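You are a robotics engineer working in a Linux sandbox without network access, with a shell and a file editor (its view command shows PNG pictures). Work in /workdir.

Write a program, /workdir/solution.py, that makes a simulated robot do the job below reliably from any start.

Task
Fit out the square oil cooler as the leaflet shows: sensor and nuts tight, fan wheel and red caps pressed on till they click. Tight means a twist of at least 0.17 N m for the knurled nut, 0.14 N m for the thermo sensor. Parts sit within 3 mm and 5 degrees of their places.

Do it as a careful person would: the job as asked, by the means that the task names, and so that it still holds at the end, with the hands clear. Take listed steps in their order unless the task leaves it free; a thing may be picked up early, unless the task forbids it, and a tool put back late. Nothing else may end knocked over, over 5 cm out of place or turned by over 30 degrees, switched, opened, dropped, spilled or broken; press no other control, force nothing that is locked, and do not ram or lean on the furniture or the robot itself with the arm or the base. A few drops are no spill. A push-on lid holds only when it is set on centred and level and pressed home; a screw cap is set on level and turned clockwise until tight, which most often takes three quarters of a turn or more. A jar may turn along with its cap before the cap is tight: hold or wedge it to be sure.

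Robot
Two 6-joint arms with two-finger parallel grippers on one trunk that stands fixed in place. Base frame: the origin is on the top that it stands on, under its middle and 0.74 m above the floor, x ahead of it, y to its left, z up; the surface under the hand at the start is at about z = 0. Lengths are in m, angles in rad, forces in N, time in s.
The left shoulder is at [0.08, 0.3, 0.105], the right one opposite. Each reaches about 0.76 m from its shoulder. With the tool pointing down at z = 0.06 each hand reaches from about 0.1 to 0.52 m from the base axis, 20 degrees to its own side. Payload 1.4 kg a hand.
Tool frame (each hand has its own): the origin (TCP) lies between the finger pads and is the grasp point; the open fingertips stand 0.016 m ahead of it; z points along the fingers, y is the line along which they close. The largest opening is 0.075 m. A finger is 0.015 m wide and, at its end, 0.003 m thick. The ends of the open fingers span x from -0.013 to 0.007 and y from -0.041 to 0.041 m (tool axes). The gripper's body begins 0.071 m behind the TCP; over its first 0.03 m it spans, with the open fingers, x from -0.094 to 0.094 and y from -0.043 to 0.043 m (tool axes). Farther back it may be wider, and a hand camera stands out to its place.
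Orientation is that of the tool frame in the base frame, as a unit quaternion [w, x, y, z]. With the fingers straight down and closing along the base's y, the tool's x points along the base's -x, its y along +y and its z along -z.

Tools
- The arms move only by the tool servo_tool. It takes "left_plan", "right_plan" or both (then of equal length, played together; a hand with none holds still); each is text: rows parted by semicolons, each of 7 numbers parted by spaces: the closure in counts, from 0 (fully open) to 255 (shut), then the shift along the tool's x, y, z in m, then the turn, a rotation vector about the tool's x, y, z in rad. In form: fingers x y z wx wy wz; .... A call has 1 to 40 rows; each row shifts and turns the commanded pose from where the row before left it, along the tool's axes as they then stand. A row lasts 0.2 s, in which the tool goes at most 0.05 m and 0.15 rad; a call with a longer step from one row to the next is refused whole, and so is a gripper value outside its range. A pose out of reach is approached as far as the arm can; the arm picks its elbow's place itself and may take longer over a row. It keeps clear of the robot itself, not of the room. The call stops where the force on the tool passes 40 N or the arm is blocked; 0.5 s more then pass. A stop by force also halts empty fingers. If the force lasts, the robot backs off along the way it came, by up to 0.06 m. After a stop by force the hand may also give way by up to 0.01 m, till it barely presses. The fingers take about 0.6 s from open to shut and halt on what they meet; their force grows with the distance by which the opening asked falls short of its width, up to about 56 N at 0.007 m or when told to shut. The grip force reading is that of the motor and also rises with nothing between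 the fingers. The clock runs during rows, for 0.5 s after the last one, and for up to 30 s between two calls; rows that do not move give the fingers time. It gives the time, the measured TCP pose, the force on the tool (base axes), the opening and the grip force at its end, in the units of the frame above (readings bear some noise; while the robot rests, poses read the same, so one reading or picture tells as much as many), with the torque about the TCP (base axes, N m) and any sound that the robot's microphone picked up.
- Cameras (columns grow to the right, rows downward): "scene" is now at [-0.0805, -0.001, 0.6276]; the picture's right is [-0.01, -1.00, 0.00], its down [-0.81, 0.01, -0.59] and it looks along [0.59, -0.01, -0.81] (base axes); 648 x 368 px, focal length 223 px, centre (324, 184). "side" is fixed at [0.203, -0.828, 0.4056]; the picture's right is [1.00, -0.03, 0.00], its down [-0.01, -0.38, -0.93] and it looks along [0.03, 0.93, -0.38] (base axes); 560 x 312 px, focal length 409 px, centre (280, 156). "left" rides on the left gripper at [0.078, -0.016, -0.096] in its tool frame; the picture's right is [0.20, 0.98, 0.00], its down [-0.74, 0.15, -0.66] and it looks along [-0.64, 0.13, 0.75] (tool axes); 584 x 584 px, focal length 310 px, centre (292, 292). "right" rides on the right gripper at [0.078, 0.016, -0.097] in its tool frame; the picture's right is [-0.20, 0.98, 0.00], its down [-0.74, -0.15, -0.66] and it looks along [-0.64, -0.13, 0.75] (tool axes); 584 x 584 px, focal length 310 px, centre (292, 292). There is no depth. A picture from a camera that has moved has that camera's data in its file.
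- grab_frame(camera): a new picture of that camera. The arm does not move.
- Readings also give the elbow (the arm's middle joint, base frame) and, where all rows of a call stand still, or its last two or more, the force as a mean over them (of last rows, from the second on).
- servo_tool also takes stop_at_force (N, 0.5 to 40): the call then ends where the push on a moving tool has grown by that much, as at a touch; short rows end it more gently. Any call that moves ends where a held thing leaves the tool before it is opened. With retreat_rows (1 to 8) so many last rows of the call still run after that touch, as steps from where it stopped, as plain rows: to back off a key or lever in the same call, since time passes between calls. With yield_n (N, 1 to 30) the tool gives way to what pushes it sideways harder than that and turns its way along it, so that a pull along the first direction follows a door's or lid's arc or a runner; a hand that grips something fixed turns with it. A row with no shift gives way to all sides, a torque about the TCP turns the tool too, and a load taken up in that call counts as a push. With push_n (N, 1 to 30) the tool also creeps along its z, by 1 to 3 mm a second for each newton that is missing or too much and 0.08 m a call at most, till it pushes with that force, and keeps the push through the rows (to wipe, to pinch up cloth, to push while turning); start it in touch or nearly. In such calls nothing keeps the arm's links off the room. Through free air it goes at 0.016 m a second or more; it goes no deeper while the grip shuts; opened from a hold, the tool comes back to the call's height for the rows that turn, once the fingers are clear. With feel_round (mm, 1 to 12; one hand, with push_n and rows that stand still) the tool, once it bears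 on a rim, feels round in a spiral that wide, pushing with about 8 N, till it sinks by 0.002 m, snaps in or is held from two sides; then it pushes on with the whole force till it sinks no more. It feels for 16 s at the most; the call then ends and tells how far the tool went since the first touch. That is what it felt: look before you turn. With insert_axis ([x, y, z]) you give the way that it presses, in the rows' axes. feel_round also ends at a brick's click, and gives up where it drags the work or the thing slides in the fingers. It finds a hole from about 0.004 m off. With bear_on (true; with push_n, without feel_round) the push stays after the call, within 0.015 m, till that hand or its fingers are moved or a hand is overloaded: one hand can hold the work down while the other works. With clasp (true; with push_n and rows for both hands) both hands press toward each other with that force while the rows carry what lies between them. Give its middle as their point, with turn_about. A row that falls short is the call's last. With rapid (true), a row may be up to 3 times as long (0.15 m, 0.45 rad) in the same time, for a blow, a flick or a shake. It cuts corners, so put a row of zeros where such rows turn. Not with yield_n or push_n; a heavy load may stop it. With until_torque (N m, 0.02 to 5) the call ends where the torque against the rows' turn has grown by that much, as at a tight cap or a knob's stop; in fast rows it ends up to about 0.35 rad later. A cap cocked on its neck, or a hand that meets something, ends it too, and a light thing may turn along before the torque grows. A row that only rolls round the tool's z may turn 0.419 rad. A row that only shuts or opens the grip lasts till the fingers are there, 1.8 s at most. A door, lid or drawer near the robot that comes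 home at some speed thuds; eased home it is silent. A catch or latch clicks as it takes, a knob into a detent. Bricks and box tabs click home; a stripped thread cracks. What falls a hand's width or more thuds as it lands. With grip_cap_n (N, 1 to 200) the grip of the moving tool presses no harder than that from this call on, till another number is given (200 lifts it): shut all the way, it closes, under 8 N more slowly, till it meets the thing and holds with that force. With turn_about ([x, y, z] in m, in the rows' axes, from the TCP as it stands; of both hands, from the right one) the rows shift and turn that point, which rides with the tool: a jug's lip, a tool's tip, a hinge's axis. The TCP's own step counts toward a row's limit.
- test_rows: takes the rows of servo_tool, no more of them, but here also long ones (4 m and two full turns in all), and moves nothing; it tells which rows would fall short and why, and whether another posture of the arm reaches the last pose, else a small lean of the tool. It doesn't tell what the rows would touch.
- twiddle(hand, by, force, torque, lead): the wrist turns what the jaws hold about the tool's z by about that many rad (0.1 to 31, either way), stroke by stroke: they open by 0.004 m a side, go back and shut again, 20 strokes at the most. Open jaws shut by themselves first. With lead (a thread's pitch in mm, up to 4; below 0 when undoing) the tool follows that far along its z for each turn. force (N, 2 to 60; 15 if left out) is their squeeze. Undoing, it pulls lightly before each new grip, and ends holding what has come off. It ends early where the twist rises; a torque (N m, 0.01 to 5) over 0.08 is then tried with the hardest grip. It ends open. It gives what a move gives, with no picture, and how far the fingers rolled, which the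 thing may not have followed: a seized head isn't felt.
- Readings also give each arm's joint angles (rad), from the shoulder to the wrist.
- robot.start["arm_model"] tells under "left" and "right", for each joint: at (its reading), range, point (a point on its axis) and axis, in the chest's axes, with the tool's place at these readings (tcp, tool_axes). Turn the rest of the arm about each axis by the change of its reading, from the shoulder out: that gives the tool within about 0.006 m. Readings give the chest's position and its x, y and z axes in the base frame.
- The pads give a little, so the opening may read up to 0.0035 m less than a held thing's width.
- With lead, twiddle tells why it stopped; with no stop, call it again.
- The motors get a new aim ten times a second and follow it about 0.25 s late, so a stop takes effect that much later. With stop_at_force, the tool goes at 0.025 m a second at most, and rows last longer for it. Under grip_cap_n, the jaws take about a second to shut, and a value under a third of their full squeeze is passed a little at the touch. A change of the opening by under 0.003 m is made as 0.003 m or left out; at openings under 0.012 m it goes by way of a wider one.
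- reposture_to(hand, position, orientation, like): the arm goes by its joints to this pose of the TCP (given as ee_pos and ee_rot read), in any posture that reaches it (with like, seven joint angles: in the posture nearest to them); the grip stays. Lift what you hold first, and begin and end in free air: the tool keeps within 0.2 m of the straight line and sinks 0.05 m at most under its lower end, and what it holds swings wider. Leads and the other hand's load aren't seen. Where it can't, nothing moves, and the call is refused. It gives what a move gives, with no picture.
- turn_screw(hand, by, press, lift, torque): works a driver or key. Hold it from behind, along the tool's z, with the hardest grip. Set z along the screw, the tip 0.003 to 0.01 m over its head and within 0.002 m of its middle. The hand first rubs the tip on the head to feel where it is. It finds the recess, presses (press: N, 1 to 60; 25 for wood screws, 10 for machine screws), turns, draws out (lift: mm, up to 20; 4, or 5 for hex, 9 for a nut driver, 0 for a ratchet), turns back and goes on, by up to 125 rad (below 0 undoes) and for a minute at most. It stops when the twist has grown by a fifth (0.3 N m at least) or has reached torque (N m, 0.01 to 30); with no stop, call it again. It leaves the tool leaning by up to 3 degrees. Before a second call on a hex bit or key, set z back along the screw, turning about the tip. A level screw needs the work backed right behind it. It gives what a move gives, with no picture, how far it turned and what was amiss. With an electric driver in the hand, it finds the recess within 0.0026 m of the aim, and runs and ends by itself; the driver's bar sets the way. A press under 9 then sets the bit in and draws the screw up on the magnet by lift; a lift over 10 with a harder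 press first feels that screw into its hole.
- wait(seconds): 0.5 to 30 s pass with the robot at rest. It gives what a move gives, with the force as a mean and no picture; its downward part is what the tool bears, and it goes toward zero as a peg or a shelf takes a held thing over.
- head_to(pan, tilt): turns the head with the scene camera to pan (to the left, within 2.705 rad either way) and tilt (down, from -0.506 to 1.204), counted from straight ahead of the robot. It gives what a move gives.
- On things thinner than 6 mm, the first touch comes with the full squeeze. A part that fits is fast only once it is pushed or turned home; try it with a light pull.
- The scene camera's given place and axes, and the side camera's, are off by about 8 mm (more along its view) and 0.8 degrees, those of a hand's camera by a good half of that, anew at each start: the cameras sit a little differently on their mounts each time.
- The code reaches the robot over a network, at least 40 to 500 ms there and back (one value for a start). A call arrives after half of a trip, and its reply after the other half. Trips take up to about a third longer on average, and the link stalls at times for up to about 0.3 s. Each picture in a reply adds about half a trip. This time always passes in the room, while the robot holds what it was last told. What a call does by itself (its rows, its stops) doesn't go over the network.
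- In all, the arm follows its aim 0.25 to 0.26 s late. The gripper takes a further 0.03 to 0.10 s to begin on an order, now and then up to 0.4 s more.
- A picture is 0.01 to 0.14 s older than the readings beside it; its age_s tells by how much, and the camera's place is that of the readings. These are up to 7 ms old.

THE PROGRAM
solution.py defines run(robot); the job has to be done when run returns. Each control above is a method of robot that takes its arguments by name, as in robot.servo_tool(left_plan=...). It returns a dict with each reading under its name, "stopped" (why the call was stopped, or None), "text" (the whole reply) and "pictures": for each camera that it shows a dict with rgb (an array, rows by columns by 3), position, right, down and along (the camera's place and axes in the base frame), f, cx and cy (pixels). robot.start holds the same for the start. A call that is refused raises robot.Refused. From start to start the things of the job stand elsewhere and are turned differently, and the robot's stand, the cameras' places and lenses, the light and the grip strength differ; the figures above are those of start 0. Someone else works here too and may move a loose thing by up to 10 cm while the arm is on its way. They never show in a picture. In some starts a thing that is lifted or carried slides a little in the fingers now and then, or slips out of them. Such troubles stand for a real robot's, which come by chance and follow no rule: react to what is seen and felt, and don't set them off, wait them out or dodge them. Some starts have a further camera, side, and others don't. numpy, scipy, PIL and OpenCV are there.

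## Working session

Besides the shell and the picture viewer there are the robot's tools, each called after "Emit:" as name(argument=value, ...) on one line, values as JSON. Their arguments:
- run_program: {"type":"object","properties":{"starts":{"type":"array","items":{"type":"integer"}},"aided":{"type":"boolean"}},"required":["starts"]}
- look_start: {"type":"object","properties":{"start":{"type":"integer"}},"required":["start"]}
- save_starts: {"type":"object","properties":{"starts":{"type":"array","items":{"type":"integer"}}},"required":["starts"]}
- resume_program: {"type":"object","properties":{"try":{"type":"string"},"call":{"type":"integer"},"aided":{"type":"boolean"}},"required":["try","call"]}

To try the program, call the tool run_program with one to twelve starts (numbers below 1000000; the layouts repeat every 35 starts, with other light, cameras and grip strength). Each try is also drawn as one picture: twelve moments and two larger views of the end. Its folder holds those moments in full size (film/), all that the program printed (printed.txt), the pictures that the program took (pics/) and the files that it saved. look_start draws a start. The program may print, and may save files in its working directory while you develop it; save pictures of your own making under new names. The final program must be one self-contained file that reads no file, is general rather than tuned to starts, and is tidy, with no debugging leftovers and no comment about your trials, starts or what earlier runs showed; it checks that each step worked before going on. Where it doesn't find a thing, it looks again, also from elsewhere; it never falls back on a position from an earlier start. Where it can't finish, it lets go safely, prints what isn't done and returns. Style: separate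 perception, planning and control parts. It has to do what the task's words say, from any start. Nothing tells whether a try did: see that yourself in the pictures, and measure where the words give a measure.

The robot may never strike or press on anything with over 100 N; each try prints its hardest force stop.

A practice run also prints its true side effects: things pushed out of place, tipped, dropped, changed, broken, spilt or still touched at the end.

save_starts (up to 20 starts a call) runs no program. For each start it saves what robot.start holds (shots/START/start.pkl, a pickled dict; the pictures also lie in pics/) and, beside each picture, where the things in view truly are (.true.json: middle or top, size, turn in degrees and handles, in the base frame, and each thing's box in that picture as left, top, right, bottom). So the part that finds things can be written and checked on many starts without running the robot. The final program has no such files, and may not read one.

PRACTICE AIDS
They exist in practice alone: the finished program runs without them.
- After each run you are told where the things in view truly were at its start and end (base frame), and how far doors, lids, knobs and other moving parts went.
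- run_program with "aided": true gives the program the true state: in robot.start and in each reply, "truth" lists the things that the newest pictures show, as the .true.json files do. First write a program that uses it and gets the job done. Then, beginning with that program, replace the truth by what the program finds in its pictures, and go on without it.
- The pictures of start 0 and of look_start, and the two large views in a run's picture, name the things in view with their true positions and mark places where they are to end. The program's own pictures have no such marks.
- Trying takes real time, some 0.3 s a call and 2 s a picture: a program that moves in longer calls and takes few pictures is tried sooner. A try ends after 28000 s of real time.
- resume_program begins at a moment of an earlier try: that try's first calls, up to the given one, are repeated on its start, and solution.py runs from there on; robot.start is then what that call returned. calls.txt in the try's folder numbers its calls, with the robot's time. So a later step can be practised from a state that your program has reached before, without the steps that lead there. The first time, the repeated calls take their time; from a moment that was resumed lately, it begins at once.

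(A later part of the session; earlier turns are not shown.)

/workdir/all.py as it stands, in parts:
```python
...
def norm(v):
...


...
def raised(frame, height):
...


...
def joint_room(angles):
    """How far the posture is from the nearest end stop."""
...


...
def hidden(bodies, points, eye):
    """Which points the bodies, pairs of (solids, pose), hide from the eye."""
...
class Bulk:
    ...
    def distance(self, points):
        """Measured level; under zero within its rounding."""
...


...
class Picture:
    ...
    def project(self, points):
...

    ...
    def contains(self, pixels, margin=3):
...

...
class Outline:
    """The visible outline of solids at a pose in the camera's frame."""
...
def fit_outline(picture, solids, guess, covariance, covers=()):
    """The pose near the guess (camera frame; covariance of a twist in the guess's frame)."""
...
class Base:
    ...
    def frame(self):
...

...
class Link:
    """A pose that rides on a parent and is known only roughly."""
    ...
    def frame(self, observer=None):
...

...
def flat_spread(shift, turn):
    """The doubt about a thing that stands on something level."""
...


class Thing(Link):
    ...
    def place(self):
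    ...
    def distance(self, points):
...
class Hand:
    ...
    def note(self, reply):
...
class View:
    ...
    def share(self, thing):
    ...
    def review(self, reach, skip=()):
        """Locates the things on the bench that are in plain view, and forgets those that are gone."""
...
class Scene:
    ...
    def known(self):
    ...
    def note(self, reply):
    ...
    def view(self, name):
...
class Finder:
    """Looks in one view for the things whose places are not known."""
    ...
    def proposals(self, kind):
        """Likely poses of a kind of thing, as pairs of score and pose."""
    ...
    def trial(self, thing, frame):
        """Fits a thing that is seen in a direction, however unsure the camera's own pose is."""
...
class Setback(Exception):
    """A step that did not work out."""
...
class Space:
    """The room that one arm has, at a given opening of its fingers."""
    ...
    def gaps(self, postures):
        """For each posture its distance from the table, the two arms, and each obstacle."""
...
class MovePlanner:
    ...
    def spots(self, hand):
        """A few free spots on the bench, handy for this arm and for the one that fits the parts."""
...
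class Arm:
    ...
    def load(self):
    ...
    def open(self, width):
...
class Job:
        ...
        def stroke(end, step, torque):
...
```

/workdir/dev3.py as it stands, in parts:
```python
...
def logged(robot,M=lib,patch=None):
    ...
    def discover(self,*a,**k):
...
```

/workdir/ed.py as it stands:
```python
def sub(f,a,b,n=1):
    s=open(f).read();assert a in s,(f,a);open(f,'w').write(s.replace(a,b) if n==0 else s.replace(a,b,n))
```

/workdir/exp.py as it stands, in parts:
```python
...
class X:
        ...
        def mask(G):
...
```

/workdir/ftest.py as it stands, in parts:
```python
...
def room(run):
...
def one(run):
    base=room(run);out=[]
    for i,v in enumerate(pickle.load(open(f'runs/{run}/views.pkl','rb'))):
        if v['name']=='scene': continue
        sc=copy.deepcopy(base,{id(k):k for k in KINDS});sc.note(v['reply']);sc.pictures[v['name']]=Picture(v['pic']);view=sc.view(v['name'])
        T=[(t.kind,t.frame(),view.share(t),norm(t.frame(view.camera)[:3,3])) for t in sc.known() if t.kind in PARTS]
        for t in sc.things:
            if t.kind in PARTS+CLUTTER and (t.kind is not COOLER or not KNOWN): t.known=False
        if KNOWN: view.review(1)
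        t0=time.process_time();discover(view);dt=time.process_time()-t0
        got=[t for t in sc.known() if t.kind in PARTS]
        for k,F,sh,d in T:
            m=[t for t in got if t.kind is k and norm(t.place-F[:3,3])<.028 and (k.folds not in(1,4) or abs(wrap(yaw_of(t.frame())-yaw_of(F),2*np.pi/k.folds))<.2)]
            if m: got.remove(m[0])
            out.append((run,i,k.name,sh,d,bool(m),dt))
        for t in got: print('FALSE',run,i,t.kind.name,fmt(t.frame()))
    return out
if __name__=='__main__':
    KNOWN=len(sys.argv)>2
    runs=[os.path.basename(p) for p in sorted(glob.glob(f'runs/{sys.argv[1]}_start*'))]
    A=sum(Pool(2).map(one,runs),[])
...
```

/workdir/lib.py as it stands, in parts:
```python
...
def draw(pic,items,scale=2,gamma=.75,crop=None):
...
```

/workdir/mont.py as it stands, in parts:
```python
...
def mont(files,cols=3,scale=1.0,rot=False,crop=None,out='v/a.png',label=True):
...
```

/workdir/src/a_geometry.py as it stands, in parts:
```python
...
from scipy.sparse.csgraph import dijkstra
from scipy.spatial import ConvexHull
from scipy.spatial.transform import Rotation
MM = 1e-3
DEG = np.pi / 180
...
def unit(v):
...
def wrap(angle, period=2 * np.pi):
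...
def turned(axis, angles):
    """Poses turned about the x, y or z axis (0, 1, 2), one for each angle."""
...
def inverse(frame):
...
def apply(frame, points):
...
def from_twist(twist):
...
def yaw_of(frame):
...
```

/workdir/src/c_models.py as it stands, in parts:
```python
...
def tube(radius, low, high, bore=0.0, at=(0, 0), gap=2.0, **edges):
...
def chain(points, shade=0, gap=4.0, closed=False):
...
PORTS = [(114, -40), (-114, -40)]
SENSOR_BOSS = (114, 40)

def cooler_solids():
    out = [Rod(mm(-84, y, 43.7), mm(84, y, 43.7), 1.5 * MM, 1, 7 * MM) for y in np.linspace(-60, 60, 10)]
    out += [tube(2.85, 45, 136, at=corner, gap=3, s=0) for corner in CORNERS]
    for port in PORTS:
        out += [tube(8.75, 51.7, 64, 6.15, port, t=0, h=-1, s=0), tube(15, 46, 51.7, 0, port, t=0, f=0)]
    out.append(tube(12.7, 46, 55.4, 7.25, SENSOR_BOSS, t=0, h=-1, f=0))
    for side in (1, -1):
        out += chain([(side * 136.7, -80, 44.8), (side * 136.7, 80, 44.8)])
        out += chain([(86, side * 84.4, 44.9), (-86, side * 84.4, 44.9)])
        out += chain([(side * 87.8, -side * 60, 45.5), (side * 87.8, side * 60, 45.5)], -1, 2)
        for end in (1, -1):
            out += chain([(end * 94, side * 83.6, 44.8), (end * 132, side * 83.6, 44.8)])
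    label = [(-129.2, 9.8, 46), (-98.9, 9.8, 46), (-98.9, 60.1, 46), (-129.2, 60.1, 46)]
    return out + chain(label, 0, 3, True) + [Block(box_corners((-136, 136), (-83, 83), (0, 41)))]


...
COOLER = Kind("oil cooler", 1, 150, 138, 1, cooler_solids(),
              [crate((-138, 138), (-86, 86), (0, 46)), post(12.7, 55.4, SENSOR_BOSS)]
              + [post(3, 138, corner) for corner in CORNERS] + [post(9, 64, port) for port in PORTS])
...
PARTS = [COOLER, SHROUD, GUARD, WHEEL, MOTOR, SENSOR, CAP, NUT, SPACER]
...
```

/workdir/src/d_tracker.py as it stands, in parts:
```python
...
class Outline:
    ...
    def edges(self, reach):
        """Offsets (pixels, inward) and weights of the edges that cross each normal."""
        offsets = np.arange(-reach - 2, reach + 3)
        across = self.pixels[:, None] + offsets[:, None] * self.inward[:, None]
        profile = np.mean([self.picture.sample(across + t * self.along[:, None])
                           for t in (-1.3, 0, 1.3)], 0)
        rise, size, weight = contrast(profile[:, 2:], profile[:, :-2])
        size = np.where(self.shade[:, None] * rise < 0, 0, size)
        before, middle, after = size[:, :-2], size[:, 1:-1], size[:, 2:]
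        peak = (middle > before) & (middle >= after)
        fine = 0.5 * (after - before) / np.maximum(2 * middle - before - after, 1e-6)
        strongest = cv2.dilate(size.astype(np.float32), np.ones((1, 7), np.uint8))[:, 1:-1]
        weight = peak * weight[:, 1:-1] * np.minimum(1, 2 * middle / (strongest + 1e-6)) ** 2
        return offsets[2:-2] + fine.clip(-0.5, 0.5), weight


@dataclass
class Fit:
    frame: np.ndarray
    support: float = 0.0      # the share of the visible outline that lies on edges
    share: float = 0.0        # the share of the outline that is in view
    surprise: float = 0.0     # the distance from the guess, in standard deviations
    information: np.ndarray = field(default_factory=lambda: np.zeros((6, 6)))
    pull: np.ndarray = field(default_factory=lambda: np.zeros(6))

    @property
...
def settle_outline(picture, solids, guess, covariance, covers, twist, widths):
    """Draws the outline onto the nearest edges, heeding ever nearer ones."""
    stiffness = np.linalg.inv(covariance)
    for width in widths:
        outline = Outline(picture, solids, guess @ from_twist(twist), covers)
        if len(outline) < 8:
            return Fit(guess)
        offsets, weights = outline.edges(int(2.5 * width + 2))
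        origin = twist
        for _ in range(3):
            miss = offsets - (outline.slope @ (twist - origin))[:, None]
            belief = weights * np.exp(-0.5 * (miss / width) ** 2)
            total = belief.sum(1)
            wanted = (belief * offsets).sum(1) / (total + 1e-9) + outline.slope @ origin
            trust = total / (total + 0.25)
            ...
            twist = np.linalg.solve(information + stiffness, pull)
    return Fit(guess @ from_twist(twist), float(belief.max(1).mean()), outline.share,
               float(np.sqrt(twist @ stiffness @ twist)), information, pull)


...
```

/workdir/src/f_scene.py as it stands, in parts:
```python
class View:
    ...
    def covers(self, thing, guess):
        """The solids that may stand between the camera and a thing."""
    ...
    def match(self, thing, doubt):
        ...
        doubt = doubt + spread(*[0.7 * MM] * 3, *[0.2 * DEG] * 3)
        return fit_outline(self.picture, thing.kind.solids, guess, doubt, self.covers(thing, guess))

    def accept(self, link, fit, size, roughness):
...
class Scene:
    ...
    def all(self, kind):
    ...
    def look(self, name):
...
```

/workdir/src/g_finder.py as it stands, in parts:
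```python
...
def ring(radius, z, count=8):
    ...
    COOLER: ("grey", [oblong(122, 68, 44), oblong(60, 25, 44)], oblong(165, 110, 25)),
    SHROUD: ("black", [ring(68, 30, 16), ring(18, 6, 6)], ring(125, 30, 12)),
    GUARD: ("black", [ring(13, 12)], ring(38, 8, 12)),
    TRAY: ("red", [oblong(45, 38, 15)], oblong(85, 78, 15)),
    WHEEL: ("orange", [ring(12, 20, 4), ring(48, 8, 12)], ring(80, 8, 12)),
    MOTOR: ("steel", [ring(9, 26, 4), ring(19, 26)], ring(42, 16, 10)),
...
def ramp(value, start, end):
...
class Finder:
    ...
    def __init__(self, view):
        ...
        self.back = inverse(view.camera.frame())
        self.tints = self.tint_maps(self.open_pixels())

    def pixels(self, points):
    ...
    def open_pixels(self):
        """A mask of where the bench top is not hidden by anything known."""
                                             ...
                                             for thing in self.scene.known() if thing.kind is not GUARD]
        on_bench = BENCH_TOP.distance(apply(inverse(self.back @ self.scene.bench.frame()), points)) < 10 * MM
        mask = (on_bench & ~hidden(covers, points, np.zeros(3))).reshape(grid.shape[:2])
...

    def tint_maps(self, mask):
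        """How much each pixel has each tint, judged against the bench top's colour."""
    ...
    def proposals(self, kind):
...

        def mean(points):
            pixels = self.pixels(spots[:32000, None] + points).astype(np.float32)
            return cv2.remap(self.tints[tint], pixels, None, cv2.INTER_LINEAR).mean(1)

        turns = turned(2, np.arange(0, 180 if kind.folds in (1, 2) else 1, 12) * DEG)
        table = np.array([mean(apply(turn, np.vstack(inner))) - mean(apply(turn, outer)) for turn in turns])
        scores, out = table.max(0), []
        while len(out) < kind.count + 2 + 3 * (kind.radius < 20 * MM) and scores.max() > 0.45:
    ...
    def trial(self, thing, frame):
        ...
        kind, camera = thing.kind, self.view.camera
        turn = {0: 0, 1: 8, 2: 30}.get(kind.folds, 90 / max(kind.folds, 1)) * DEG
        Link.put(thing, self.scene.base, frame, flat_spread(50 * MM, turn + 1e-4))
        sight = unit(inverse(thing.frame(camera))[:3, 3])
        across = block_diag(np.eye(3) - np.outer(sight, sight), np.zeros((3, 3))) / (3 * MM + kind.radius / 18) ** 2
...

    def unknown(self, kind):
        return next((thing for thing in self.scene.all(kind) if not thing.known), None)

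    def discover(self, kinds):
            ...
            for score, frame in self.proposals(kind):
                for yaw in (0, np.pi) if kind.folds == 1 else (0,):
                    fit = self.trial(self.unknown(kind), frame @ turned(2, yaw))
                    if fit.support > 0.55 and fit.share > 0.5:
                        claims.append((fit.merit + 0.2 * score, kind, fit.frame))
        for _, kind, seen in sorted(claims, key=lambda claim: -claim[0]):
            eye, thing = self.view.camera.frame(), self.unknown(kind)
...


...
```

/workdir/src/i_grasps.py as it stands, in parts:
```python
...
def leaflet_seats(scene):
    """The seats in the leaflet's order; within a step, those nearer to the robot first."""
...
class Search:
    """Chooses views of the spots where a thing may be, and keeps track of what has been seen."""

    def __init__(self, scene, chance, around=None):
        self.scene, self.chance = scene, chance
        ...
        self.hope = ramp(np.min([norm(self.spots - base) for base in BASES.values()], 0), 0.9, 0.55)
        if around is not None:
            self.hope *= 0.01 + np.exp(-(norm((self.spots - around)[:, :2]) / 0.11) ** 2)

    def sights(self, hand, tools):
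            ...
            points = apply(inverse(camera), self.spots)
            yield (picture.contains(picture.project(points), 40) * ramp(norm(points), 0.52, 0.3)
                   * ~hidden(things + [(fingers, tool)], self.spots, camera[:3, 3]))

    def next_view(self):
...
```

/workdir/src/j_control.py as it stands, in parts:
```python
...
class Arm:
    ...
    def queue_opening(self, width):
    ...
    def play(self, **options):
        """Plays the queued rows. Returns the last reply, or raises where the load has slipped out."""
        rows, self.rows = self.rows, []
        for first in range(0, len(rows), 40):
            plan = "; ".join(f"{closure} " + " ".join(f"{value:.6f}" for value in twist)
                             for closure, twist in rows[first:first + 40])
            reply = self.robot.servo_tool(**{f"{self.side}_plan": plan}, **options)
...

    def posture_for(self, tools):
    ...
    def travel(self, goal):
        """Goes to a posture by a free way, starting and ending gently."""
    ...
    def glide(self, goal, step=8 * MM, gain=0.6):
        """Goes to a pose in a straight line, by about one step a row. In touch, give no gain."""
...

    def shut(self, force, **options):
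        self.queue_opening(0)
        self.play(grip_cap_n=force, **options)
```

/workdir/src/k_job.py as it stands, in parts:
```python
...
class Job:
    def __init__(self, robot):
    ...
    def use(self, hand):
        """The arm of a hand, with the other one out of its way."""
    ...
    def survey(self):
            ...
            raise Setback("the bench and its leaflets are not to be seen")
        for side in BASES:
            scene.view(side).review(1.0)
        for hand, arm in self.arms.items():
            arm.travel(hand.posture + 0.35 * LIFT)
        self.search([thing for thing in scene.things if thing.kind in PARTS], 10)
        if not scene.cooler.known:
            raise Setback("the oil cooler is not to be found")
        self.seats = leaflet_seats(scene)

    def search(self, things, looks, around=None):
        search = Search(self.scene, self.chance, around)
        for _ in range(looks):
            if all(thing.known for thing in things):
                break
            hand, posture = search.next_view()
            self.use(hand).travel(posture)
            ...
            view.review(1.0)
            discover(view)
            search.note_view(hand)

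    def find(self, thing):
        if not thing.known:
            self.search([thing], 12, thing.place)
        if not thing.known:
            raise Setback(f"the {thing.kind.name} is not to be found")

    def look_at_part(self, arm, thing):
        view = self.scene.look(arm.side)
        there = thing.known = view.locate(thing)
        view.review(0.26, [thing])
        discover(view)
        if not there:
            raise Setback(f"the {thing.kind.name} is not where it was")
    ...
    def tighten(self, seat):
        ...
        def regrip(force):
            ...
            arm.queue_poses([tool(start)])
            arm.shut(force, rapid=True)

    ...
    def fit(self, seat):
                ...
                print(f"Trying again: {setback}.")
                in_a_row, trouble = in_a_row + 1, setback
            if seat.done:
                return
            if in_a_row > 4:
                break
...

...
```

```bash
cd /workdir && cat > fmiss.py <<'E'
from ftest import *
def show(items,pre='015'):
    ims=[]
    for kind,s,i in items:
        run=f'{pre}_start{s}';sc=room(run);v=pickle.load(open(f'runs/{run}/views.pkl','rb'))[i]
        sc.note(v['reply']);sc.pictures[v['name']]=Picture(v['pic']);view=sc.view(v['name'])
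        t=max(sc.all(kind),key=view.share);F=t.frame();g=t.frame(view.camera)
        for x in sc.things:
            if x.kind in PARTS+CLUTTER: x.known=False
        f=Finder(view);P=f.proposals(kind);ft=f.trial(t,F)
        print(kind.name,s,i,'truth-trial %.2f'%ft.support,[('%.2f'%p,int(norm(T[:3,3]-F[:3,3])*1e3),'%.2f'%f.trial(t,T).support) for p,T in P])
        if P: ft=f.trial(t,min(P,key=lambda p:norm(p[1][:3,3]-F[:3,3]))[1])
        c=view.picture.project(g[:3,3]);r=max(50,1.4*kind.radius*view.picture.focal/g[2,3])
        a=draw(view.picture,[(kind.solids,ft.frame,())],150/r,crop=(*c,r))
        view.picture.rgb=np.repeat((f.tints[LOOKS[kind][0]]*255).astype('u1')[...,None],3,2)
        ims+=[a,draw(view.picture,[],150/r,crop=(*c,r))]
    mont(ims,6)
if __name__=='__main__': show(eval(sys.argv[1]))
E
python fmiss.py "[(SHROUD,14,3),(SHROUD,16,4),(SHROUD,4,5),(GUARD,1,3),(GUARD,14,2),(GUARD,2,1),(GUARD,26,2),(GUARD,27,7),(GUARD,5,0),(MOTOR,0,1),(MOTOR,2,2),(MOTOR,4,3)]"
```

```text
fan shroud 14 3 truth-trial 0.66 [('0.86', 9, '0.40')]
fan shroud 16 4 truth-trial 0.71 [('0.81', 2, '0.33')]
fan shroud 4 5 truth-trial 0.68 [('0.98', 2, '0.40')]
fan guard 1 3 truth-trial 0.57 [('0.78', 222, '0.17'), ('0.76', 447, '0.43'), ('0.69', 564, '0.25')]
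fan guard 14 2 truth-trial 0.39 [('0.79', 301, '0.25'), ('0.75', 12, '0.39'), ('0.68', 355, '0.32')]
fan guard 2 1 truth-trial 0.51 [('0.99', 10, '0.50'), ('0.79', 333, '0.13'), ('0.56', 390, '0.12')]
fan guard 26 2 truth-trial 0.43 [('0.87', 6, '0.43'), ('0.82', 239, '0.13'), ('0.74', 555, '0.32')]
fan guard 27 7 truth-trial 0.50 [('0.95', 7, '0.50'), ('0.69', 327, '0.35'), ('0.64', 304, '0.09')]
fan guard 5 0 truth-trial 0.57 [('1.00', 13, '0.44'), ('0.76', 411, '0.25'), ('0.54', 288, '0.37')]
fan motor 0 1 truth-trial 0.58 [('1.00', 5, '0.57'), ('0.65', 152, '0.33'), ('0.63', 102, '0.34')]
fan motor 2 2 truth-trial 0.47 [('1.00', 4, '0.48'), ('0.94', 236, '0.38'), ('0.75', 183, '0.25')]
fan motor 4 3 truth-trial 0.52 [('0.89', 0, '0.52'), ('0.65', 177, '0.40'), ('0.58', 204, '0.21')]
```

View /workdir/v/a.png

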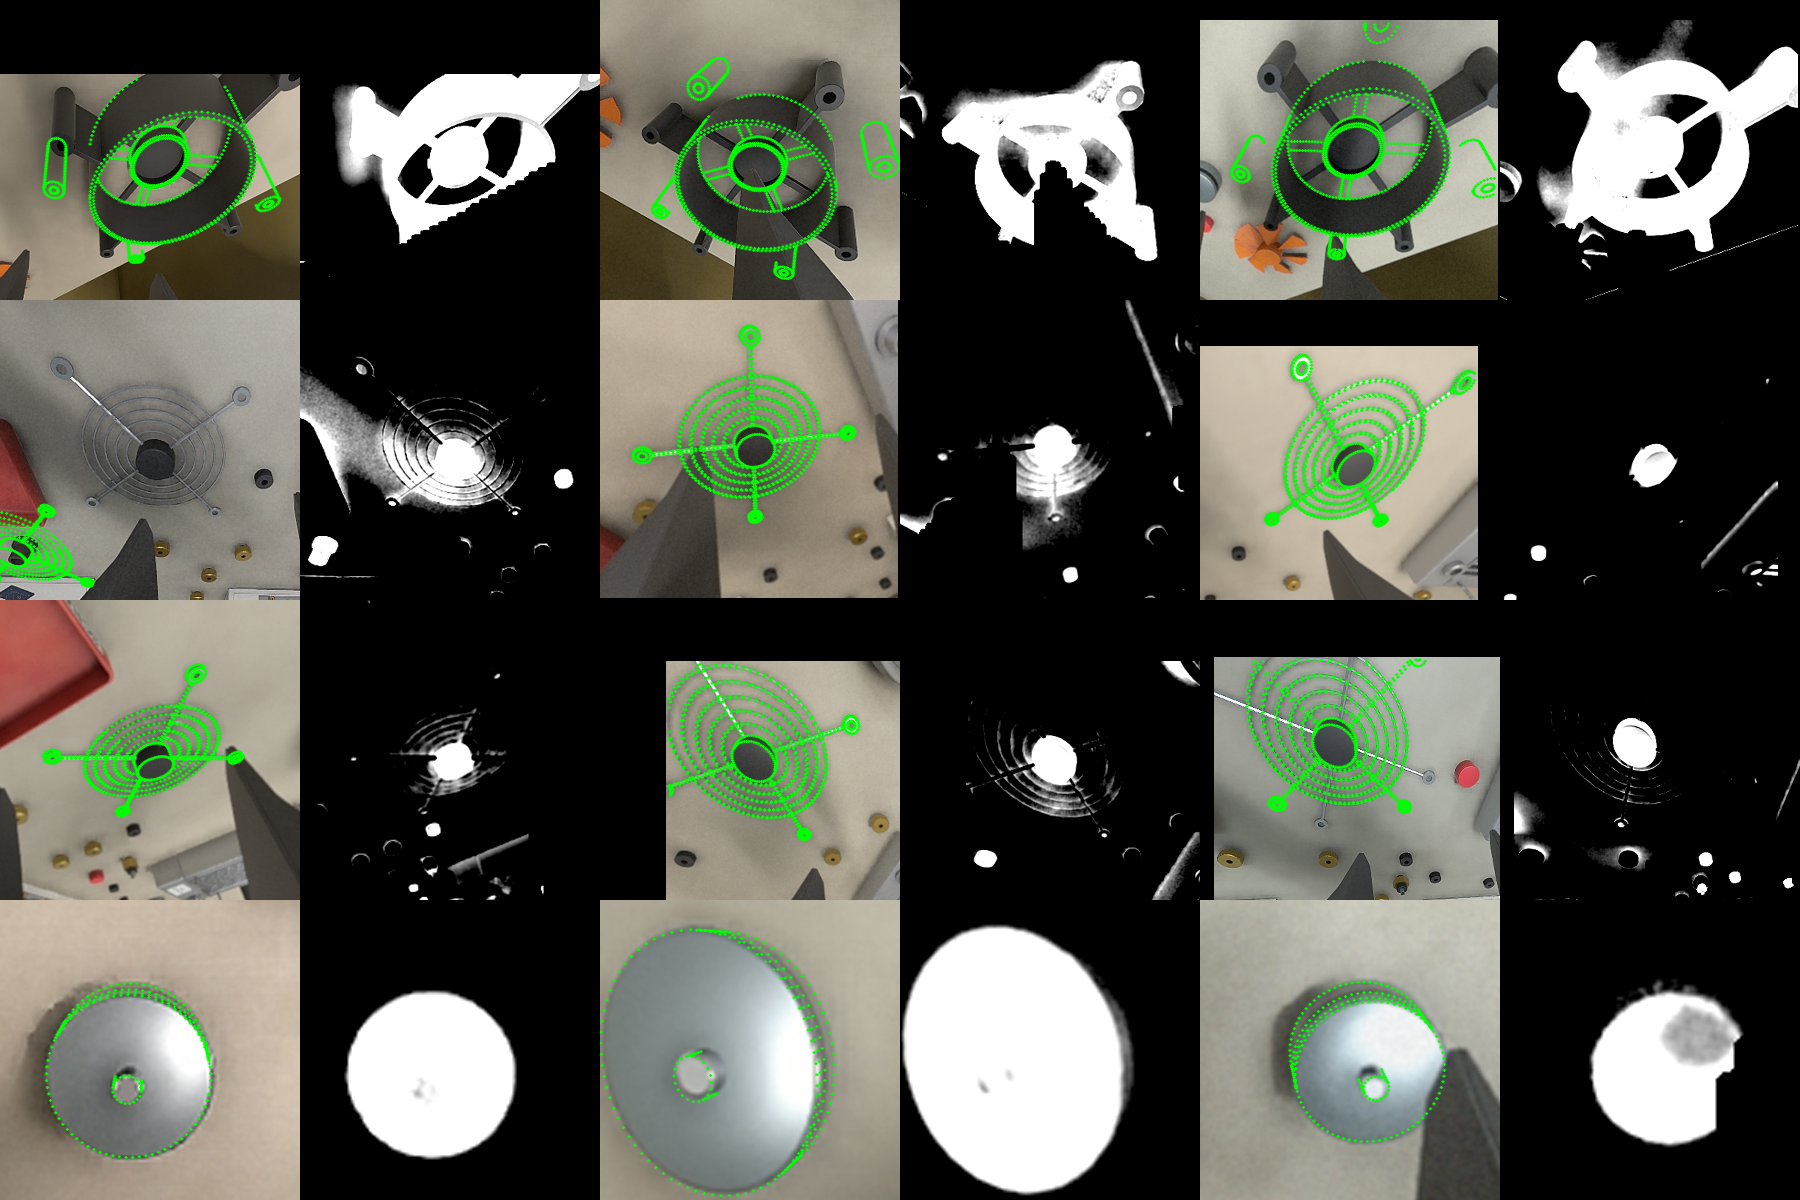

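```bash
cd /workdir && python - <<'E'
from ed import sub
sub('src/a_geometry.py','import ConvexHull','import ConvexHull, KDTree')
f='src/d_tracker.py'
sub(f,'''        return offsets[2:-2] + fine.clip(-0.5, 0.5), weight
''','''        return offsets[2:-2] + fine.clip(-0.5, 0.5), weight

    def support(self):
        """The share that lies on edges. Strokes too close to be told apart count less, and less strictly."""
        a, b = KDTree(self.pixels).query_pairs(4.0, output_type="ndarray").T
        close = ((self.stroke[a] != self.stroke[b]) & (np.abs((self.along[a] * self.along[b]).sum(1)) > 0.9)
                 & (np.abs(((self.pixels[a] - self.pixels[b]) * self.inward[a]).sum(1)) < 2.0))
        crowded = np.isin(np.arange(len(self)), [a[close], b[close]])
        offsets, weights = self.edges(4)
        hits = (weights * np.exp(-0.5 * (offsets / (0.8 + 0.5 * crowded[:, None])) ** 2)).max(1)
        return float(np.average(hits, weights=1 - 0.6 * crowded))
''')
sub(f,'''    return Fit(guess @ from_twist(twist), float(belief.max(1).mean()), outline.share,''','''    return Fit(guess @ from_twist(twist), outline.support(), outline.share,''')
f='src/g_finder.py'
sub(f,'''SHROUD: ("black", [ring(68, 30, 16), ring(18, 6, 6)], ring(125, 30, 12)),''','''SHROUD: ("black", [ring(68, 30, 12), ring(18, 6, 4), ring(102, 50, 4), ring(102, 10, 4), ring(95, 30, 4)],
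             apply(turned(2, 45 * DEG), np.vstack([ring(105, 30, 4), ring(120, 30, 4)]))),''')
sub(f,'''        self.tints = self.tint_maps(self.open_pixels())
''','''        mask = self.open_pixels()
        self.mask, self.tints = mask.astype(np.float32), self.tint_maps(mask)
''')
sub(f,'''        def mean(points):
            pixels = self.pixels(spots[:32000, None] + points).astype(np.float32)
            return cv2.remap(self.tints[tint], pixels, None, cv2.INTER_LINEAR).mean(1)

        turns = turned(2, np.arange(0, 180 if kind.folds in (1, 2) else 1, 12) * DEG)
        table = np.array([mean(apply(turn, np.vstack(inner))) - mean(apply(turn, outer)) for turn in turns])
''','''        seen, layers = apply(self.back, spots[:32000]).astype(np.float32), np.dstack([self.tints[tint], self.mask])

        def mean(points, least):
            pixels = self.picture.project(seen[:, None] + (points @ self.back[:3, :3].T).astype(np.float32))
            tinted, shown = cv2.remap(layers, pixels.astype(np.float32), None, cv2.INTER_LINEAR).mean(1).T
            return tinted / np.maximum(shown, least)

        turns = turned(2, np.arange(0, {1: 180, 2: 180, 4: 90}.get(kind.folds, 1), 11.25) * DEG)
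        turns = turns[:1] if kind is GUARD else turns
        table = np.array([mean(apply(turn, np.vstack(inner)), 0.65) - mean(apply(turn, outer), 0.3) for turn in turns])
''')
sub(f,'''        on_bench = BENCH_TOP.distance(apply(inverse(self.back @ self.scene.bench.frame()), points)) < 10 * MM''','''        on_bench = BENCH_TOP.distance(apply(inverse(self.back @ self.scene.bench.frame()), points)) < 20 * MM''')
sub(f,'''        turn = {0: 0, 1: 8, 2: 30}.get(kind.folds, 90 / max(kind.folds, 1)) * DEG
        Link.put(thing, self.scene.base, frame, flat_spread(50 * MM, turn + 1e-4))
''','''        turn = {0: 0.01, 1: 8, 2: 30, 4: 10}.get(kind.folds, 15) * DEG
        Link.put(thing, self.scene.base, frame, flat_spread(50 * MM, turn))
''')
sub(f,'''    def unknown(self, kind):''','''    def best_trial(self, thing, frame):
        """Also tries the turns that the colours cannot tell apart."""
        fits = [self.trial(thing, frame)]
        if fits[0].support > 0.3:
            fits += [self.trial(thing, frame @ turned(2, yaw * DEG))
                     for yaw in {COOLER: (180,), GUARD: (30, 60), SENSOR: (30,)}.get(thing.kind, ())]
        return max(fits, key=lambda fit: fit.merit)

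    def unknown(self, kind):''')
sub(f,'''                for yaw in (0, np.pi) if kind.folds == 1 else (0,):
                    fit = self.trial(self.unknown(kind), frame @ turned(2, yaw))
                    if fit.support > 0.55 and fit.share > 0.5:
                        claims.append((fit.merit + 0.2 * score, kind, fit.frame))
''','''                fit = self.best_trial(self.unknown(kind), frame)
                if fit.support > 0.55 and fit.share > 0.5:
                    claims.append((fit.merit + 0.2 * score, kind, fit.frame))
''')
E
cat > fstat.py <<'E'
"""support/score of right and wrong proposals (large things known when small ones are sought)"""
from ftest import *
def one(run):
    base=room(run);out=[]
    V=[v for v in pickle.load(open(f'runs/{run}/views.pkl','rb'))]
    for i,v in list(enumerate(V))+[(-1,None)]:
        sc=copy.deepcopy(base,{id(k):k for k in KINDS})
        if v: sc.note(v['reply']);sc.pictures[v['name']]=Picture(v['pic'])
        view=sc.view(v['name'] if v else 'scene');view.review(1)
        for t in sc.things: t.known=bool(norm(t.place)>0)
        T=[(t.kind,t.frame(view.camera),view.share(t)) for t in sc.known() if t.kind in PARTS]
        for large in (0,1):
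            for t in sc.things:
                if t.kind in PARTS and (large or t.kind.radius<.05): t.known=False
            f=Finder(view)
            for k in PARTS:
                if (k.radius>.05)!=large: continue
                hit=set()
                for p,F in f.proposals(k):
                    ft=f.best_trial(f.unknown(k),F)
                    j=min(range(len(T)),key=lambda j:norm(np.cross(unit(ft.frame[:3,3]),T[j][1][:3,3])))
                    d=norm(np.cross(unit(ft.frame[:3,3]),T[j][1][:3,3]))
                    ok=T[j][0] is k and d<.015 and (k.folds not in(1,4) or abs(wrap(yaw_of(inverse(T[j][1])@ft.frame),2*np.pi/k.folds))<.15)
                    if ok: hit.add(j)
                    out.append((run,i,k.name,ok,p,ft.support,ft.share,norm(ft.frame[:3,3]),T[j][0].name if d<.025 else '',view.camera is sc.head_camera))
                out+=[(run,i,k.name,True,0,0,t[2],norm(t[1][:3,3]),'',view.camera is sc.head_camera) for j,t in enumerate(T) if t[0] is k and j not in hit and t[2]>.6 and norm(t[1][:3,3])<45*k.radius]
    return out
if __name__=='__main__':
    runs=[os.path.basename(p) for p in sorted(glob.glob(f'runs/{sys.argv[1]}_start*'))]
    A=sum(Pool(2).map(one,runs),[]);pickle.dump(A,open('fstat.pkl','wb'))
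    ims=[]
    for k in PARTS:
        im=np.full((330,420,3),255,'u1');cv2.putText(im,k.name,(5,15),0,.5,0)
        for y in np.arange(.3,1,.1): cv2.line(im,(0,int(320-y*320)),(420,int(320-y*320)),(0,0,0) if abs(y-.5)<.01 else (200,200,200))
        for a in A:
            if a[2]==k.name and a[6]>.3: cv2.circle(im,(int(max(a[4]-.4,a[6]*.05)*660),int(320-a[5]*320)),3,(255,0,0) if a[3] and a[9] else (0,160,0) if a[3] else (0,160,255) if a[8] else (0,0,255),-1 if a[6]>.6 else 1)
        ims.append(im)
    mont(ims,3)
E
time python fstat.py 015
```

```text
real	3m9.105s
user	5m57.979s
sys	0m0.658s
```

View /workdir/v/a.png

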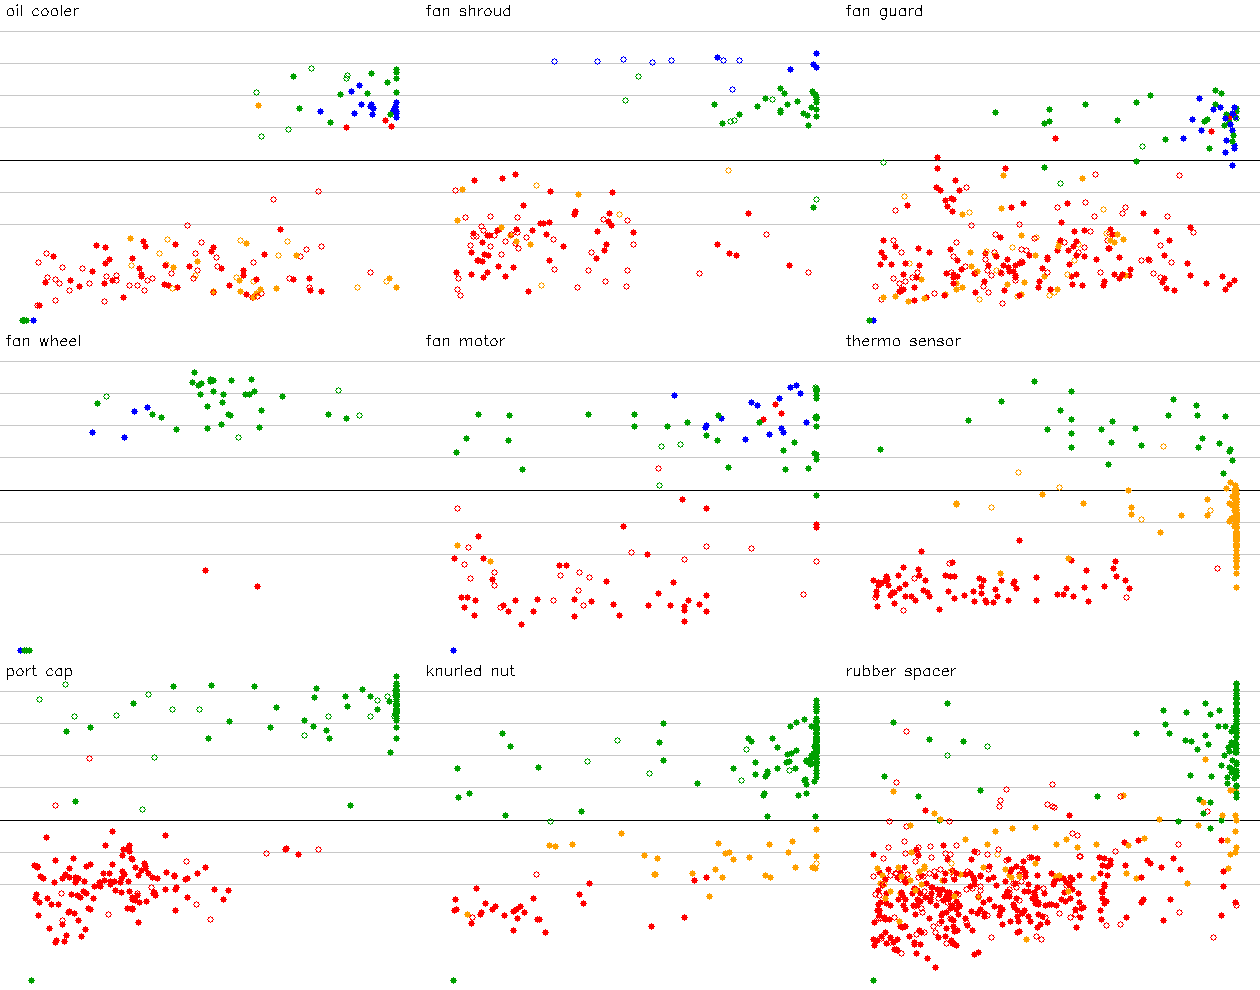

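```bash
cd /workdir && python - <<'E'
import pickle,numpy as np
A=pickle.load(open('fstat.pkl','rb'))
for a in A:
    if not a[3] and a[5]>.55 and a[6]>.4: print(a[0],a[1],a[2],np.round(a[4:8],2),a[8:])
print([ (a[0],a[1],a[2],round(a[6],2)) for a in A if a[3] and a[5]==0])
print([(a[0][9:],round(a[5],2)) for a in A if a[9] and a[1]==-1 and a[2]=='oil cooler' and a[3]])
E
```

```text
015_start14 0 fan motor [0.94 0.77 0.98 0.83] ('', True)
015_start14 0 oil cooler [0.99 0.6  1.   0.71] ('', True)
015_start14 0 fan guard [0.99 0.63 1.   0.72] ('', True)
015_start14 1 fan motor [0.95 0.74 1.   0.84] ('', True)
015_start14 1 oil cooler [0.93 0.6  1.   0.71] ('', True)
015_start14 1 fan guard [0.96 0.59 1.   0.71] ('', True)
015_start14 -1 fan motor [0.92 0.72 0.98 0.83] ('', True)
015_start14 -1 oil cooler [0.98 0.62 1.   0.71] ('', True)
015_start14 -1 fan guard [1.   0.64 1.   0.72] ('', True)
015_start16 11 rubber spacer [1.   0.59 1.   0.3 ] ('thermo sensor', False)
015_start2 0 oil cooler [0.79 0.67 0.83 0.29] ('oil cooler', False)
015_start3 -1 fan guard [0.73 0.57 0.98 0.83] ('', True)
015_start4 4 rubber spacer [0.99 0.59 1.   0.36] ('thermo sensor', False)
015_start4 6 rubber spacer [0.95 0.56 1.   0.35] ('thermo sensor', False)
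015_start5 0 rubber spacer [0.95 0.69 1.   0.41] ('thermo sensor', False)
015_start5 6 rubber spacer [0.48 0.59 1.   0.4 ] ('knurled nut', False)
015_start6 2 rubber spacer [0.83 0.58 1.   0.46] ('thermo sensor', False)
015_start7 0 thermo sensor [0.67 0.55 0.49 0.48] ('knurled nut', False)
015_start7 2 rubber spacer [0.83 0.57 0.42 0.45] ('', False)
015_start7 2 rubber spacer [0.64 0.56 0.42 0.45] ('', False)
[('015_start0', 0, 'oil cooler', np.float64(0.7)), ('015_start0', 1, 'fan wheel', np.float64(0.9)), ('015_start0', 5, 'port cap', np.float64(0.96)), ('015_start0', -1, 'fan wheel', np.float64(0.74)), ('015_start14', 0, 'fan motor', np.float64(1.0)), ('015_start14', 0, 'oil cooler', np.float64(1.0)), ('015_start14', 0, 'fan guard', np.float64(1.0)), ('015_start14', 1, 'fan motor', np.float64(1.0)), ('015_start14', 1, 'oil cooler', np.float64(1.0)), ('015_start14', 1, 'fan guard', np.float64(1.0)), ('015_start14', 6, 'oil cooler', np.float64(0.75)), ('015_start14', -1, 'fan motor', np.float64(1.0)), ('015_start14', -1, 'oil cooler', np.float64(1.0)), ('015_start14', -1, 'fan guard', np.float64(1.0)), ('015_start16', 2, 'fan guard', np.float64(0.9)), ('015_start16', -1, 'fan wheel', np.float64(0.62)), ('015_start2', 0, 'oil cooler', np.float64(0.8)), ('015_start2', 4, 'oil cooler', np.float64(0.69)), ('015_start26', 2, 'fan wheel', np.float64(0.81)), ('015_start26', 9, 'fan wheel', np.float64(0.75)), ('015_start27', 8, 'rubber spacer', np.float64(1.0)), ('015_start3', 4, 'fan wheel', np.float64(0.91)), ('015_start4', 3, 'knurled nut', np.float64(1.0))]
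[('0', 0.68), ('1', 0.65), ('14', 0), ('16', 0.65), ('2', 0.66), ('27', 0.65), ('3', 0.72), ('4', 0.67), ('5', 0.67), ('6', 0.73), ('7', 0.64)]
```

```bash
cd /workdir && python - <<'E'
from ed import sub
f='src/c_models.py'
sub(f,'''def cooler_solids():
''','''def cooler_marks():
    """What tells the cooler's two ends apart."""
    label = [(-129.2, 9.8, 46), (-98.9, 9.8, 46), (-98.9, 60.1, 46), (-129.2, 60.1, 46)]
    out = chain(label, 0, 3, True) + [tube(12.7, 46, 55.4, 7.25, SENSOR_BOSS, t=0, h=-1, f=0)]
    for port in PORTS:
        out += [tube(8.75, 51.7, 64, 6.15, port, t=0, h=-1, s=0), tube(15, 46, 51.7, 0, port, t=0, f=0)]
    return out


def cooler_solids():
''')
sub(f,'''    for port in PORTS:
        out += [tube(8.75, 51.7, 64, 6.15, port, t=0, h=-1, s=0), tube(15, 46, 51.7, 0, port, t=0, f=0)]
    out.append(tube(12.7, 46, 55.4, 7.25, SENSOR_BOSS, t=0, h=-1, f=0))
''','')
sub(f,'''    label = [(-129.2, 9.8, 46), (-98.9, 9.8, 46), (-98.9, 60.1, 46), (-129.2, 60.1, 46)]
    return out + chain(label, 0, 3, True) + [Block''','''    return out + cooler_marks() + [Block''')
f='src/f_scene.py'
sub(f,'''        return fit_outline(self.picture, thing.kind.solids, guess, doubt, self.covers(thing, guess))
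''','''        covers = self.covers(thing, guess)
        fit = fit_outline(self.picture, thing.kind.solids, guess, doubt, covers)
        if thing.kind is COOLER and fit.support > self.ENOUGH:
            marks = [Outline(self.picture, cooler_marks(), fit.frame @ turned(2, yaw), covers) for yaw in (0, np.pi)]
            if min(map(len, marks)) > 40 and marks[1].support() > max(marks[0].support() + 0.1, 0.4):
                fit.support = 0.4
        return fit
''')
f='src/g_finder.py'
sub(f,'''WHEEL: ("orange", [ring(12, 20, 4), ring(48, 8, 12)], ring(80, 8, 12)),''','''WHEEL: ("orange", [ring(14, 20, 6), ring(42, 8, 12)], ring(80, 8, 12)),''')
sub(f,'''                if fit.support > 0.55 and fit.share > 0.5:
''','''                if fit.share > 0.4 and fit.support > 0.52 + 0.2 * (1 - fit.share) + 0.15 * (1 - score):
''')
f='src/i_grasps.py'
sub(f,'''    def __init__(self, scene, chance, around=None):''','''    def __init__(self, scene, chance, thing=None):''')
sub(f,'''        if around is not None:
            self.hope *= 0.01 + np.exp(-(norm((self.spots - around)[:, :2]) / 0.11) ** 2)
''','''        self.blur = norm(self.spots[:, None] - self.spots) <= (thing.kind.radius if thing else 0)
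        if thing and thing.place.any():
            self.hope *= 0.01 + np.exp(-(norm((self.spots - thing.place)[:, :2]) / 0.11) ** 2)
''')
sub(f,'''            yield (picture.contains(picture.project(points), 40) * ramp(norm(points), 0.52, 0.3)
                   * ~hidden(things + [(fingers, tool)], self.spots, camera[:3, 3]))
''','''            sight = (picture.contains(picture.project(points), 40) * ramp(norm(points), 0.52, 0.3)
                     * ~hidden(things + [(fingers, tool)], self.spots, camera[:3, 3]))
            yield (self.blur @ sight / self.blur.sum(1)) ** 2
''')
f='src/j_control.py'
sub(f,'''        rows, self.rows = self.rows, []
''','''        rows, self.rows = self.rows, []
        if any(norm(twist[:3]) > 0.049 or norm(twist[3:]) > 0.148 for _, twist in rows):
            options["rapid"] = True
''')
sub(f,'''    def shut(self, force, **options):
        self.queue_opening(0)
        self.play(grip_cap_n=force, **options)
''','''    def shut(self, force):
        self.queue_opening(0)
        self.play(grip_cap_n=force)

    def withdraw(self):
        """Rises straight up, as far as it takes to be in free air."""
        if not self.load:
            self.open(max(self.hand.width, 36 * MM))
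        heights = np.arange(12) * 10 * MM
        postures = self.hand.posture_for(np.array([raised(self.hand.frame(), height) for height in heights]))
        able = np.cumprod(joint_room(postures) > 0).sum()
        if able:
            height = heights[Space(self.scene, self.hand).gaps(postures[:able]).min(1).clip(max=15 * MM).argmax()]
            if height:
                self.glide(raised(self.hand.frame(), height), 10 * MM, 0)
''')
f='src/k_job.py'
sub(f,', rapid=True)',')',0)
sub(f,'''        for side in BASES:
            scene.view(side).review(1.0)
        for hand, arm in self.arms.items():
            arm.travel(hand.posture + 0.35 * LIFT)
        self.search([thing for thing in scene.things if thing.kind in PARTS], 10)
        if not scene.cooler.known:
            raise Setback("the oil cooler is not to be found")
        self.seats = leaflet_seats(scene)

    def search(self, things, looks, around=None):
        search = Search(self.scene, self.chance, around)
        for _ in range(looks):
            if all(thing.known for thing in things):
                break
''','''        discover(view)
        for side in BASES:
            scene.view(side).review(1.0)
            discover(scene.view(side))
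        self.use(None)
        discover(scene.look("scene"))
        self.find(scene.cooler)
        self.search([thing for thing in scene.things if thing.kind in PARTS], 10, Search(scene, self.chance))
        self.seats = leaflet_seats(scene)

    def search(self, things, looks, search):
        for _ in range(looks):
            if all(thing.known for thing in things):
                break
''')
sub(f,'''self.search([thing], 12, thing.place)''','''self.search([thing], 12, Search(self.scene, self.chance, thing))''')
sub(f,'''                in_a_row, trouble = in_a_row + 1, setback
''','''                in_a_row, trouble = in_a_row + 1, setback
                for arm in self.arms.values():
                    arm.withdraw()
''')
E
cat > solution.py <<'E'
import sys; sys.path.insert(0,'/workdir')
import dev3
def run(robot): dev3.logged(robot)
E
(time timeout 100 python fake.py) 2>&1 | tail -20; grep -v " ok sup" /tmp/x_start0/out.txt | cut -c1-120 | head -60
```

```text
real	1m40.010s
user	2m54.217s
sys	0m1.067s
    FOUND oil cooler (257.9 130.3 -0.0 | tilt -0.0 0.0 yaw -179.7) None
    FOUND fan shroud (272.0 418.5 -0.0 | tilt 0.0 -0.0 yaw 5.6) None
    FOUND scrap tray (295.0 -401.7 0.0 | tilt 0.0 -0.0 yaw 6.6) None
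    FOUND fan motor (441.3 269.6 -0.0 | tilt -0.0 0.0 yaw -0.0) None
    FOUND fan wheel (485.9 456.2 0.0 | tilt -0.0 0.0 yaw -21.6) None
    FOUND knurled nut (476.1 178.3 0.0 | tilt 0.0 -0.0 yaw -0.4) None
    FOUND knurled nut (491.3 113.8 0.0 | tilt 0.0 -0.0 yaw -0.4) None
    FOUND burnt insulator (419.2 -401.6 -0.0 | tilt 0.0 -0.0 yaw 0.3) None
    FOUND thermo sensor (385.6 -284.4 -0.0 | tilt 0.0 0.0 yaw 36.6) None
    FOUND knurled nut (417.0 -332.9 0.0 | tilt -0.0 0.0 yaw -0.1) None
    FOUND knurled nut (451.6 -258.2 0.0 | tilt 0.0 -0.0 yaw 0.8) None
#1 t2 l servo 8  p [283.  302.  277.6] F [-0.5, 1.4, 0.0] [-0.02, -0.04, 0.01] w 75.0 0.0 ['']
#2 t5 r servo 8  p [ 283.  -302.   277.6] F [-0.7, -0.1, 0.9] [0.02, 0.02, -0.02] w 75.0 0.1 ['']
#3 pic scene view 0
SEARCH ['fan guard', 'port cap', 'port cap']
#4 t8 r servo 14  p [ 257.7 -297.7  171.8] F [-0.7, -0.1, 0.9] [0.02, 0.02, -0.02] w 75.0 0.1 ['']
#5 pic right view 1
    leaflet NO sup 0.15 share 0.46 sur 4.0 d[0. 0. 0.] (539.2 80.6 0.0 | tilt -0.0 -0.0 yaw -0.3) 
    scrap tray NO sup 0.07 share 0.38 sur 0.3 d[0. 0. 0.] (298.1 -406.6 -0.0 | tilt -0.0 -0.0 yaw 3.6) 
    fan wheel NO sup 0.09 share 0.59 sur 1.2 d[0. 0. 0.] (487.5 455.6 0.0 | tilt -0.0 0.0 yaw -21.3) 
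    fan motor NO sup 0.19 share 0.59 sur 2.9 d[ 0. -0.  0.] (443.3 266.8 -0.0 | tilt 0.0 0.0 yaw -0.0) 
    burnt insulator NO sup 0.14 share 0.89 sur 4.3 d[0. 0. 0.] (419.2 -401.6 -0.0 | tilt 0.0 -0.0 yaw 0.3) 
    thermo sensor NO sup 0.28 share 1.00 sur 6.4 d[ 0. -0.  0.] (385.6 -284.4 -0.0 | tilt 0.0 0.0 yaw 36.6) 
    knurled nut NO sup 0.22 share 1.00 sur 5.2 d[0. 0. 0.] (417.0 -332.9 0.0 | tilt -0.0 0.0 yaw -0.1) 
    knurled nut NO sup 0.25 share 1.00 sur 3.4 d[0. 0. 0.] (451.6 -258.2 0.0 | tilt 0.0 -0.0 yaw 0.8) 
#6 t12 r servo 14  p [ 284.  -302.1  285.6] F [-0.7, -0.1, 0.9] [0.02, 0.02, -0.02] w 75.0 0.1 ['']
#7 t17 l servo 20  p [441.2 248.3 170.8] F [-0.5, 1.4, 0.0] [-0.02, -0.04, 0.01] w 75.0 0.0 ['']
#8 pic left view 2
    oil cooler NO sup 0.11 share 0.28 sur 3.1 d[ 0. -0.  0.] (259.9 127.7 0.0 | tilt -0.0 0.0 yaw -179.7) 
    knurled nut NO sup 0.01 share 1.00 sur 0.5 d[0. 0. 0.] (478.3 177.7 0.0 | tilt 0.0 -0.0 yaw -0.4) 
    knurled nut NO sup 0.01 share 0.86 sur 0.3 d[ 0. -0.  0.] (493.6 113.1 0.0 | tilt 0.0 -0.0 yaw -0.4) 
#9 t22 l servo 20  p [282.1 299.8 277.2] F [-0.5, 1.4, 0.0] [-0.02, -0.04, 0.01] w 75.0 0.0 ['']
#10 t26 r servo 19  p [ 184.9 -132.1  167.8] F [-0.7, -0.1, 0.9] [0.02, 0.02, -0.02] w 75.0 0.1 ['']
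#11 pic right view 3
    oil cooler NO sup 0.08 share 0.70 sur 5.5 d[0. 0. 0.] (259.9 127.7 0.0 | tilt -0.0 0.0 yaw -179.7) 
    fan shroud NO sup 0.20 share 1.00 sur 4.6 d[0. 0. 0.] (273.9 415.9 -0.0 | tilt 0.0 -0.0 yaw 5.6) 
#12 t31 r servo 19  p [ 423.2 -156.9  174.3] F [-0.7, -0.1, 0.9] [0.02, 0.02, -0.02] w 75.0 0.1 ['']
#13 pic right view 4
    leaflet NO sup 0.07 share 0.50 sur 0.5 d[0. 0. 0.] (539.2 80.6 0.0 | tilt -0.0 -0.0 yaw -0.3) 
#14 t33 r servo 9  p [ 278.3 -302.7  277.7] F [-0.7, -0.1, 0.9] [0.02, 0.02, -0.02] w 75.0 0.1 ['']
#15 t36 l servo 8  p [233.2 422.9 166.3] F [-0.5, 1.4, 0.0] [-0.02, -0.04, 0.01] w 75.0 0.0 ['']
#16 pic left view 5
#17 t39 l servo 13  p [552.1 371.5 198.5] F [-0.5, 1.4, 0.0] [-0.02, -0.04, 0.01] w 75.0 0.0 ['']
#18 pic left view 6
#19 t48 l servo 40  p [128.9 -87.7 183.3] F [-0.5, 1.4, 0.0] [-0.02, -0.04, 0.01] w 75.0 0.0 ['']
#20 pic left view 7
    scrap tray NO sup 0.19 share 0.73 sur 2.3 d[0. 0. 0.] (298.1 -406.6 -0.0 | tilt -0.0 -0.0 yaw 3.6) 
#21 t57 l servo 40  p [243.7 435.9 215.3] F [-0.5, 1.4, 0.0] [-0.02, -0.04, 0.01] w 75.0 0.0 ['']
#22 t60 l servo 12  p [180.  477.3 213. ] F [-0.5, 1.4, 0.0] [-0.02, -0.04, 0.01] w 75.0 0.0 ['']
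#23 pic left view 8
#24 t67 l servo 32  p [286.  301.3 278.2] F [-0.5, 1.4, 0.0] [-0.02, -0.04, 0.01] w 75.0 0.0 ['']
#25 t70 r servo 11  p [ 474.5 -271.   185.1] F [-0.7, -0.1, 0.9] [0.02, 0.02, -0.02] w 75.0 0.1 ['']
#26 pic right view 9
#27 t74 r servo 16  p [398.9 -12.3 162.7] F [-0.7, -0.1, 0.9] [0.02, 0.02, -0.02] w 75.0 0.1 ['']
#28 pic right view 10
    leaflet NO sup 0.09 share 0.39 sur 4.1 d[-0.  0.  0.] (539.2 80.6 0.0 | tilt -0.0 -0.0 yaw -0.3) 
    FOUND knurled nut (391.7 0.7 0.0 | tilt 0.0 0.0 yaw -1.0) None
SEARCH ['oil cooler']
#29 t78 r servo 15  p [ 279.3 -303.3  279.1] F [-0.7, -0.1, 0.9] [0.02, 0.02, -0.02] w 75.0 0.1 ['']
#30 t82 l servo 16  p [215.6 387.3 191. ] F [-0.5, 1.4, 0.0] [-0.02, -0.04, 0.01] w 75.0 0.0 ['']
```

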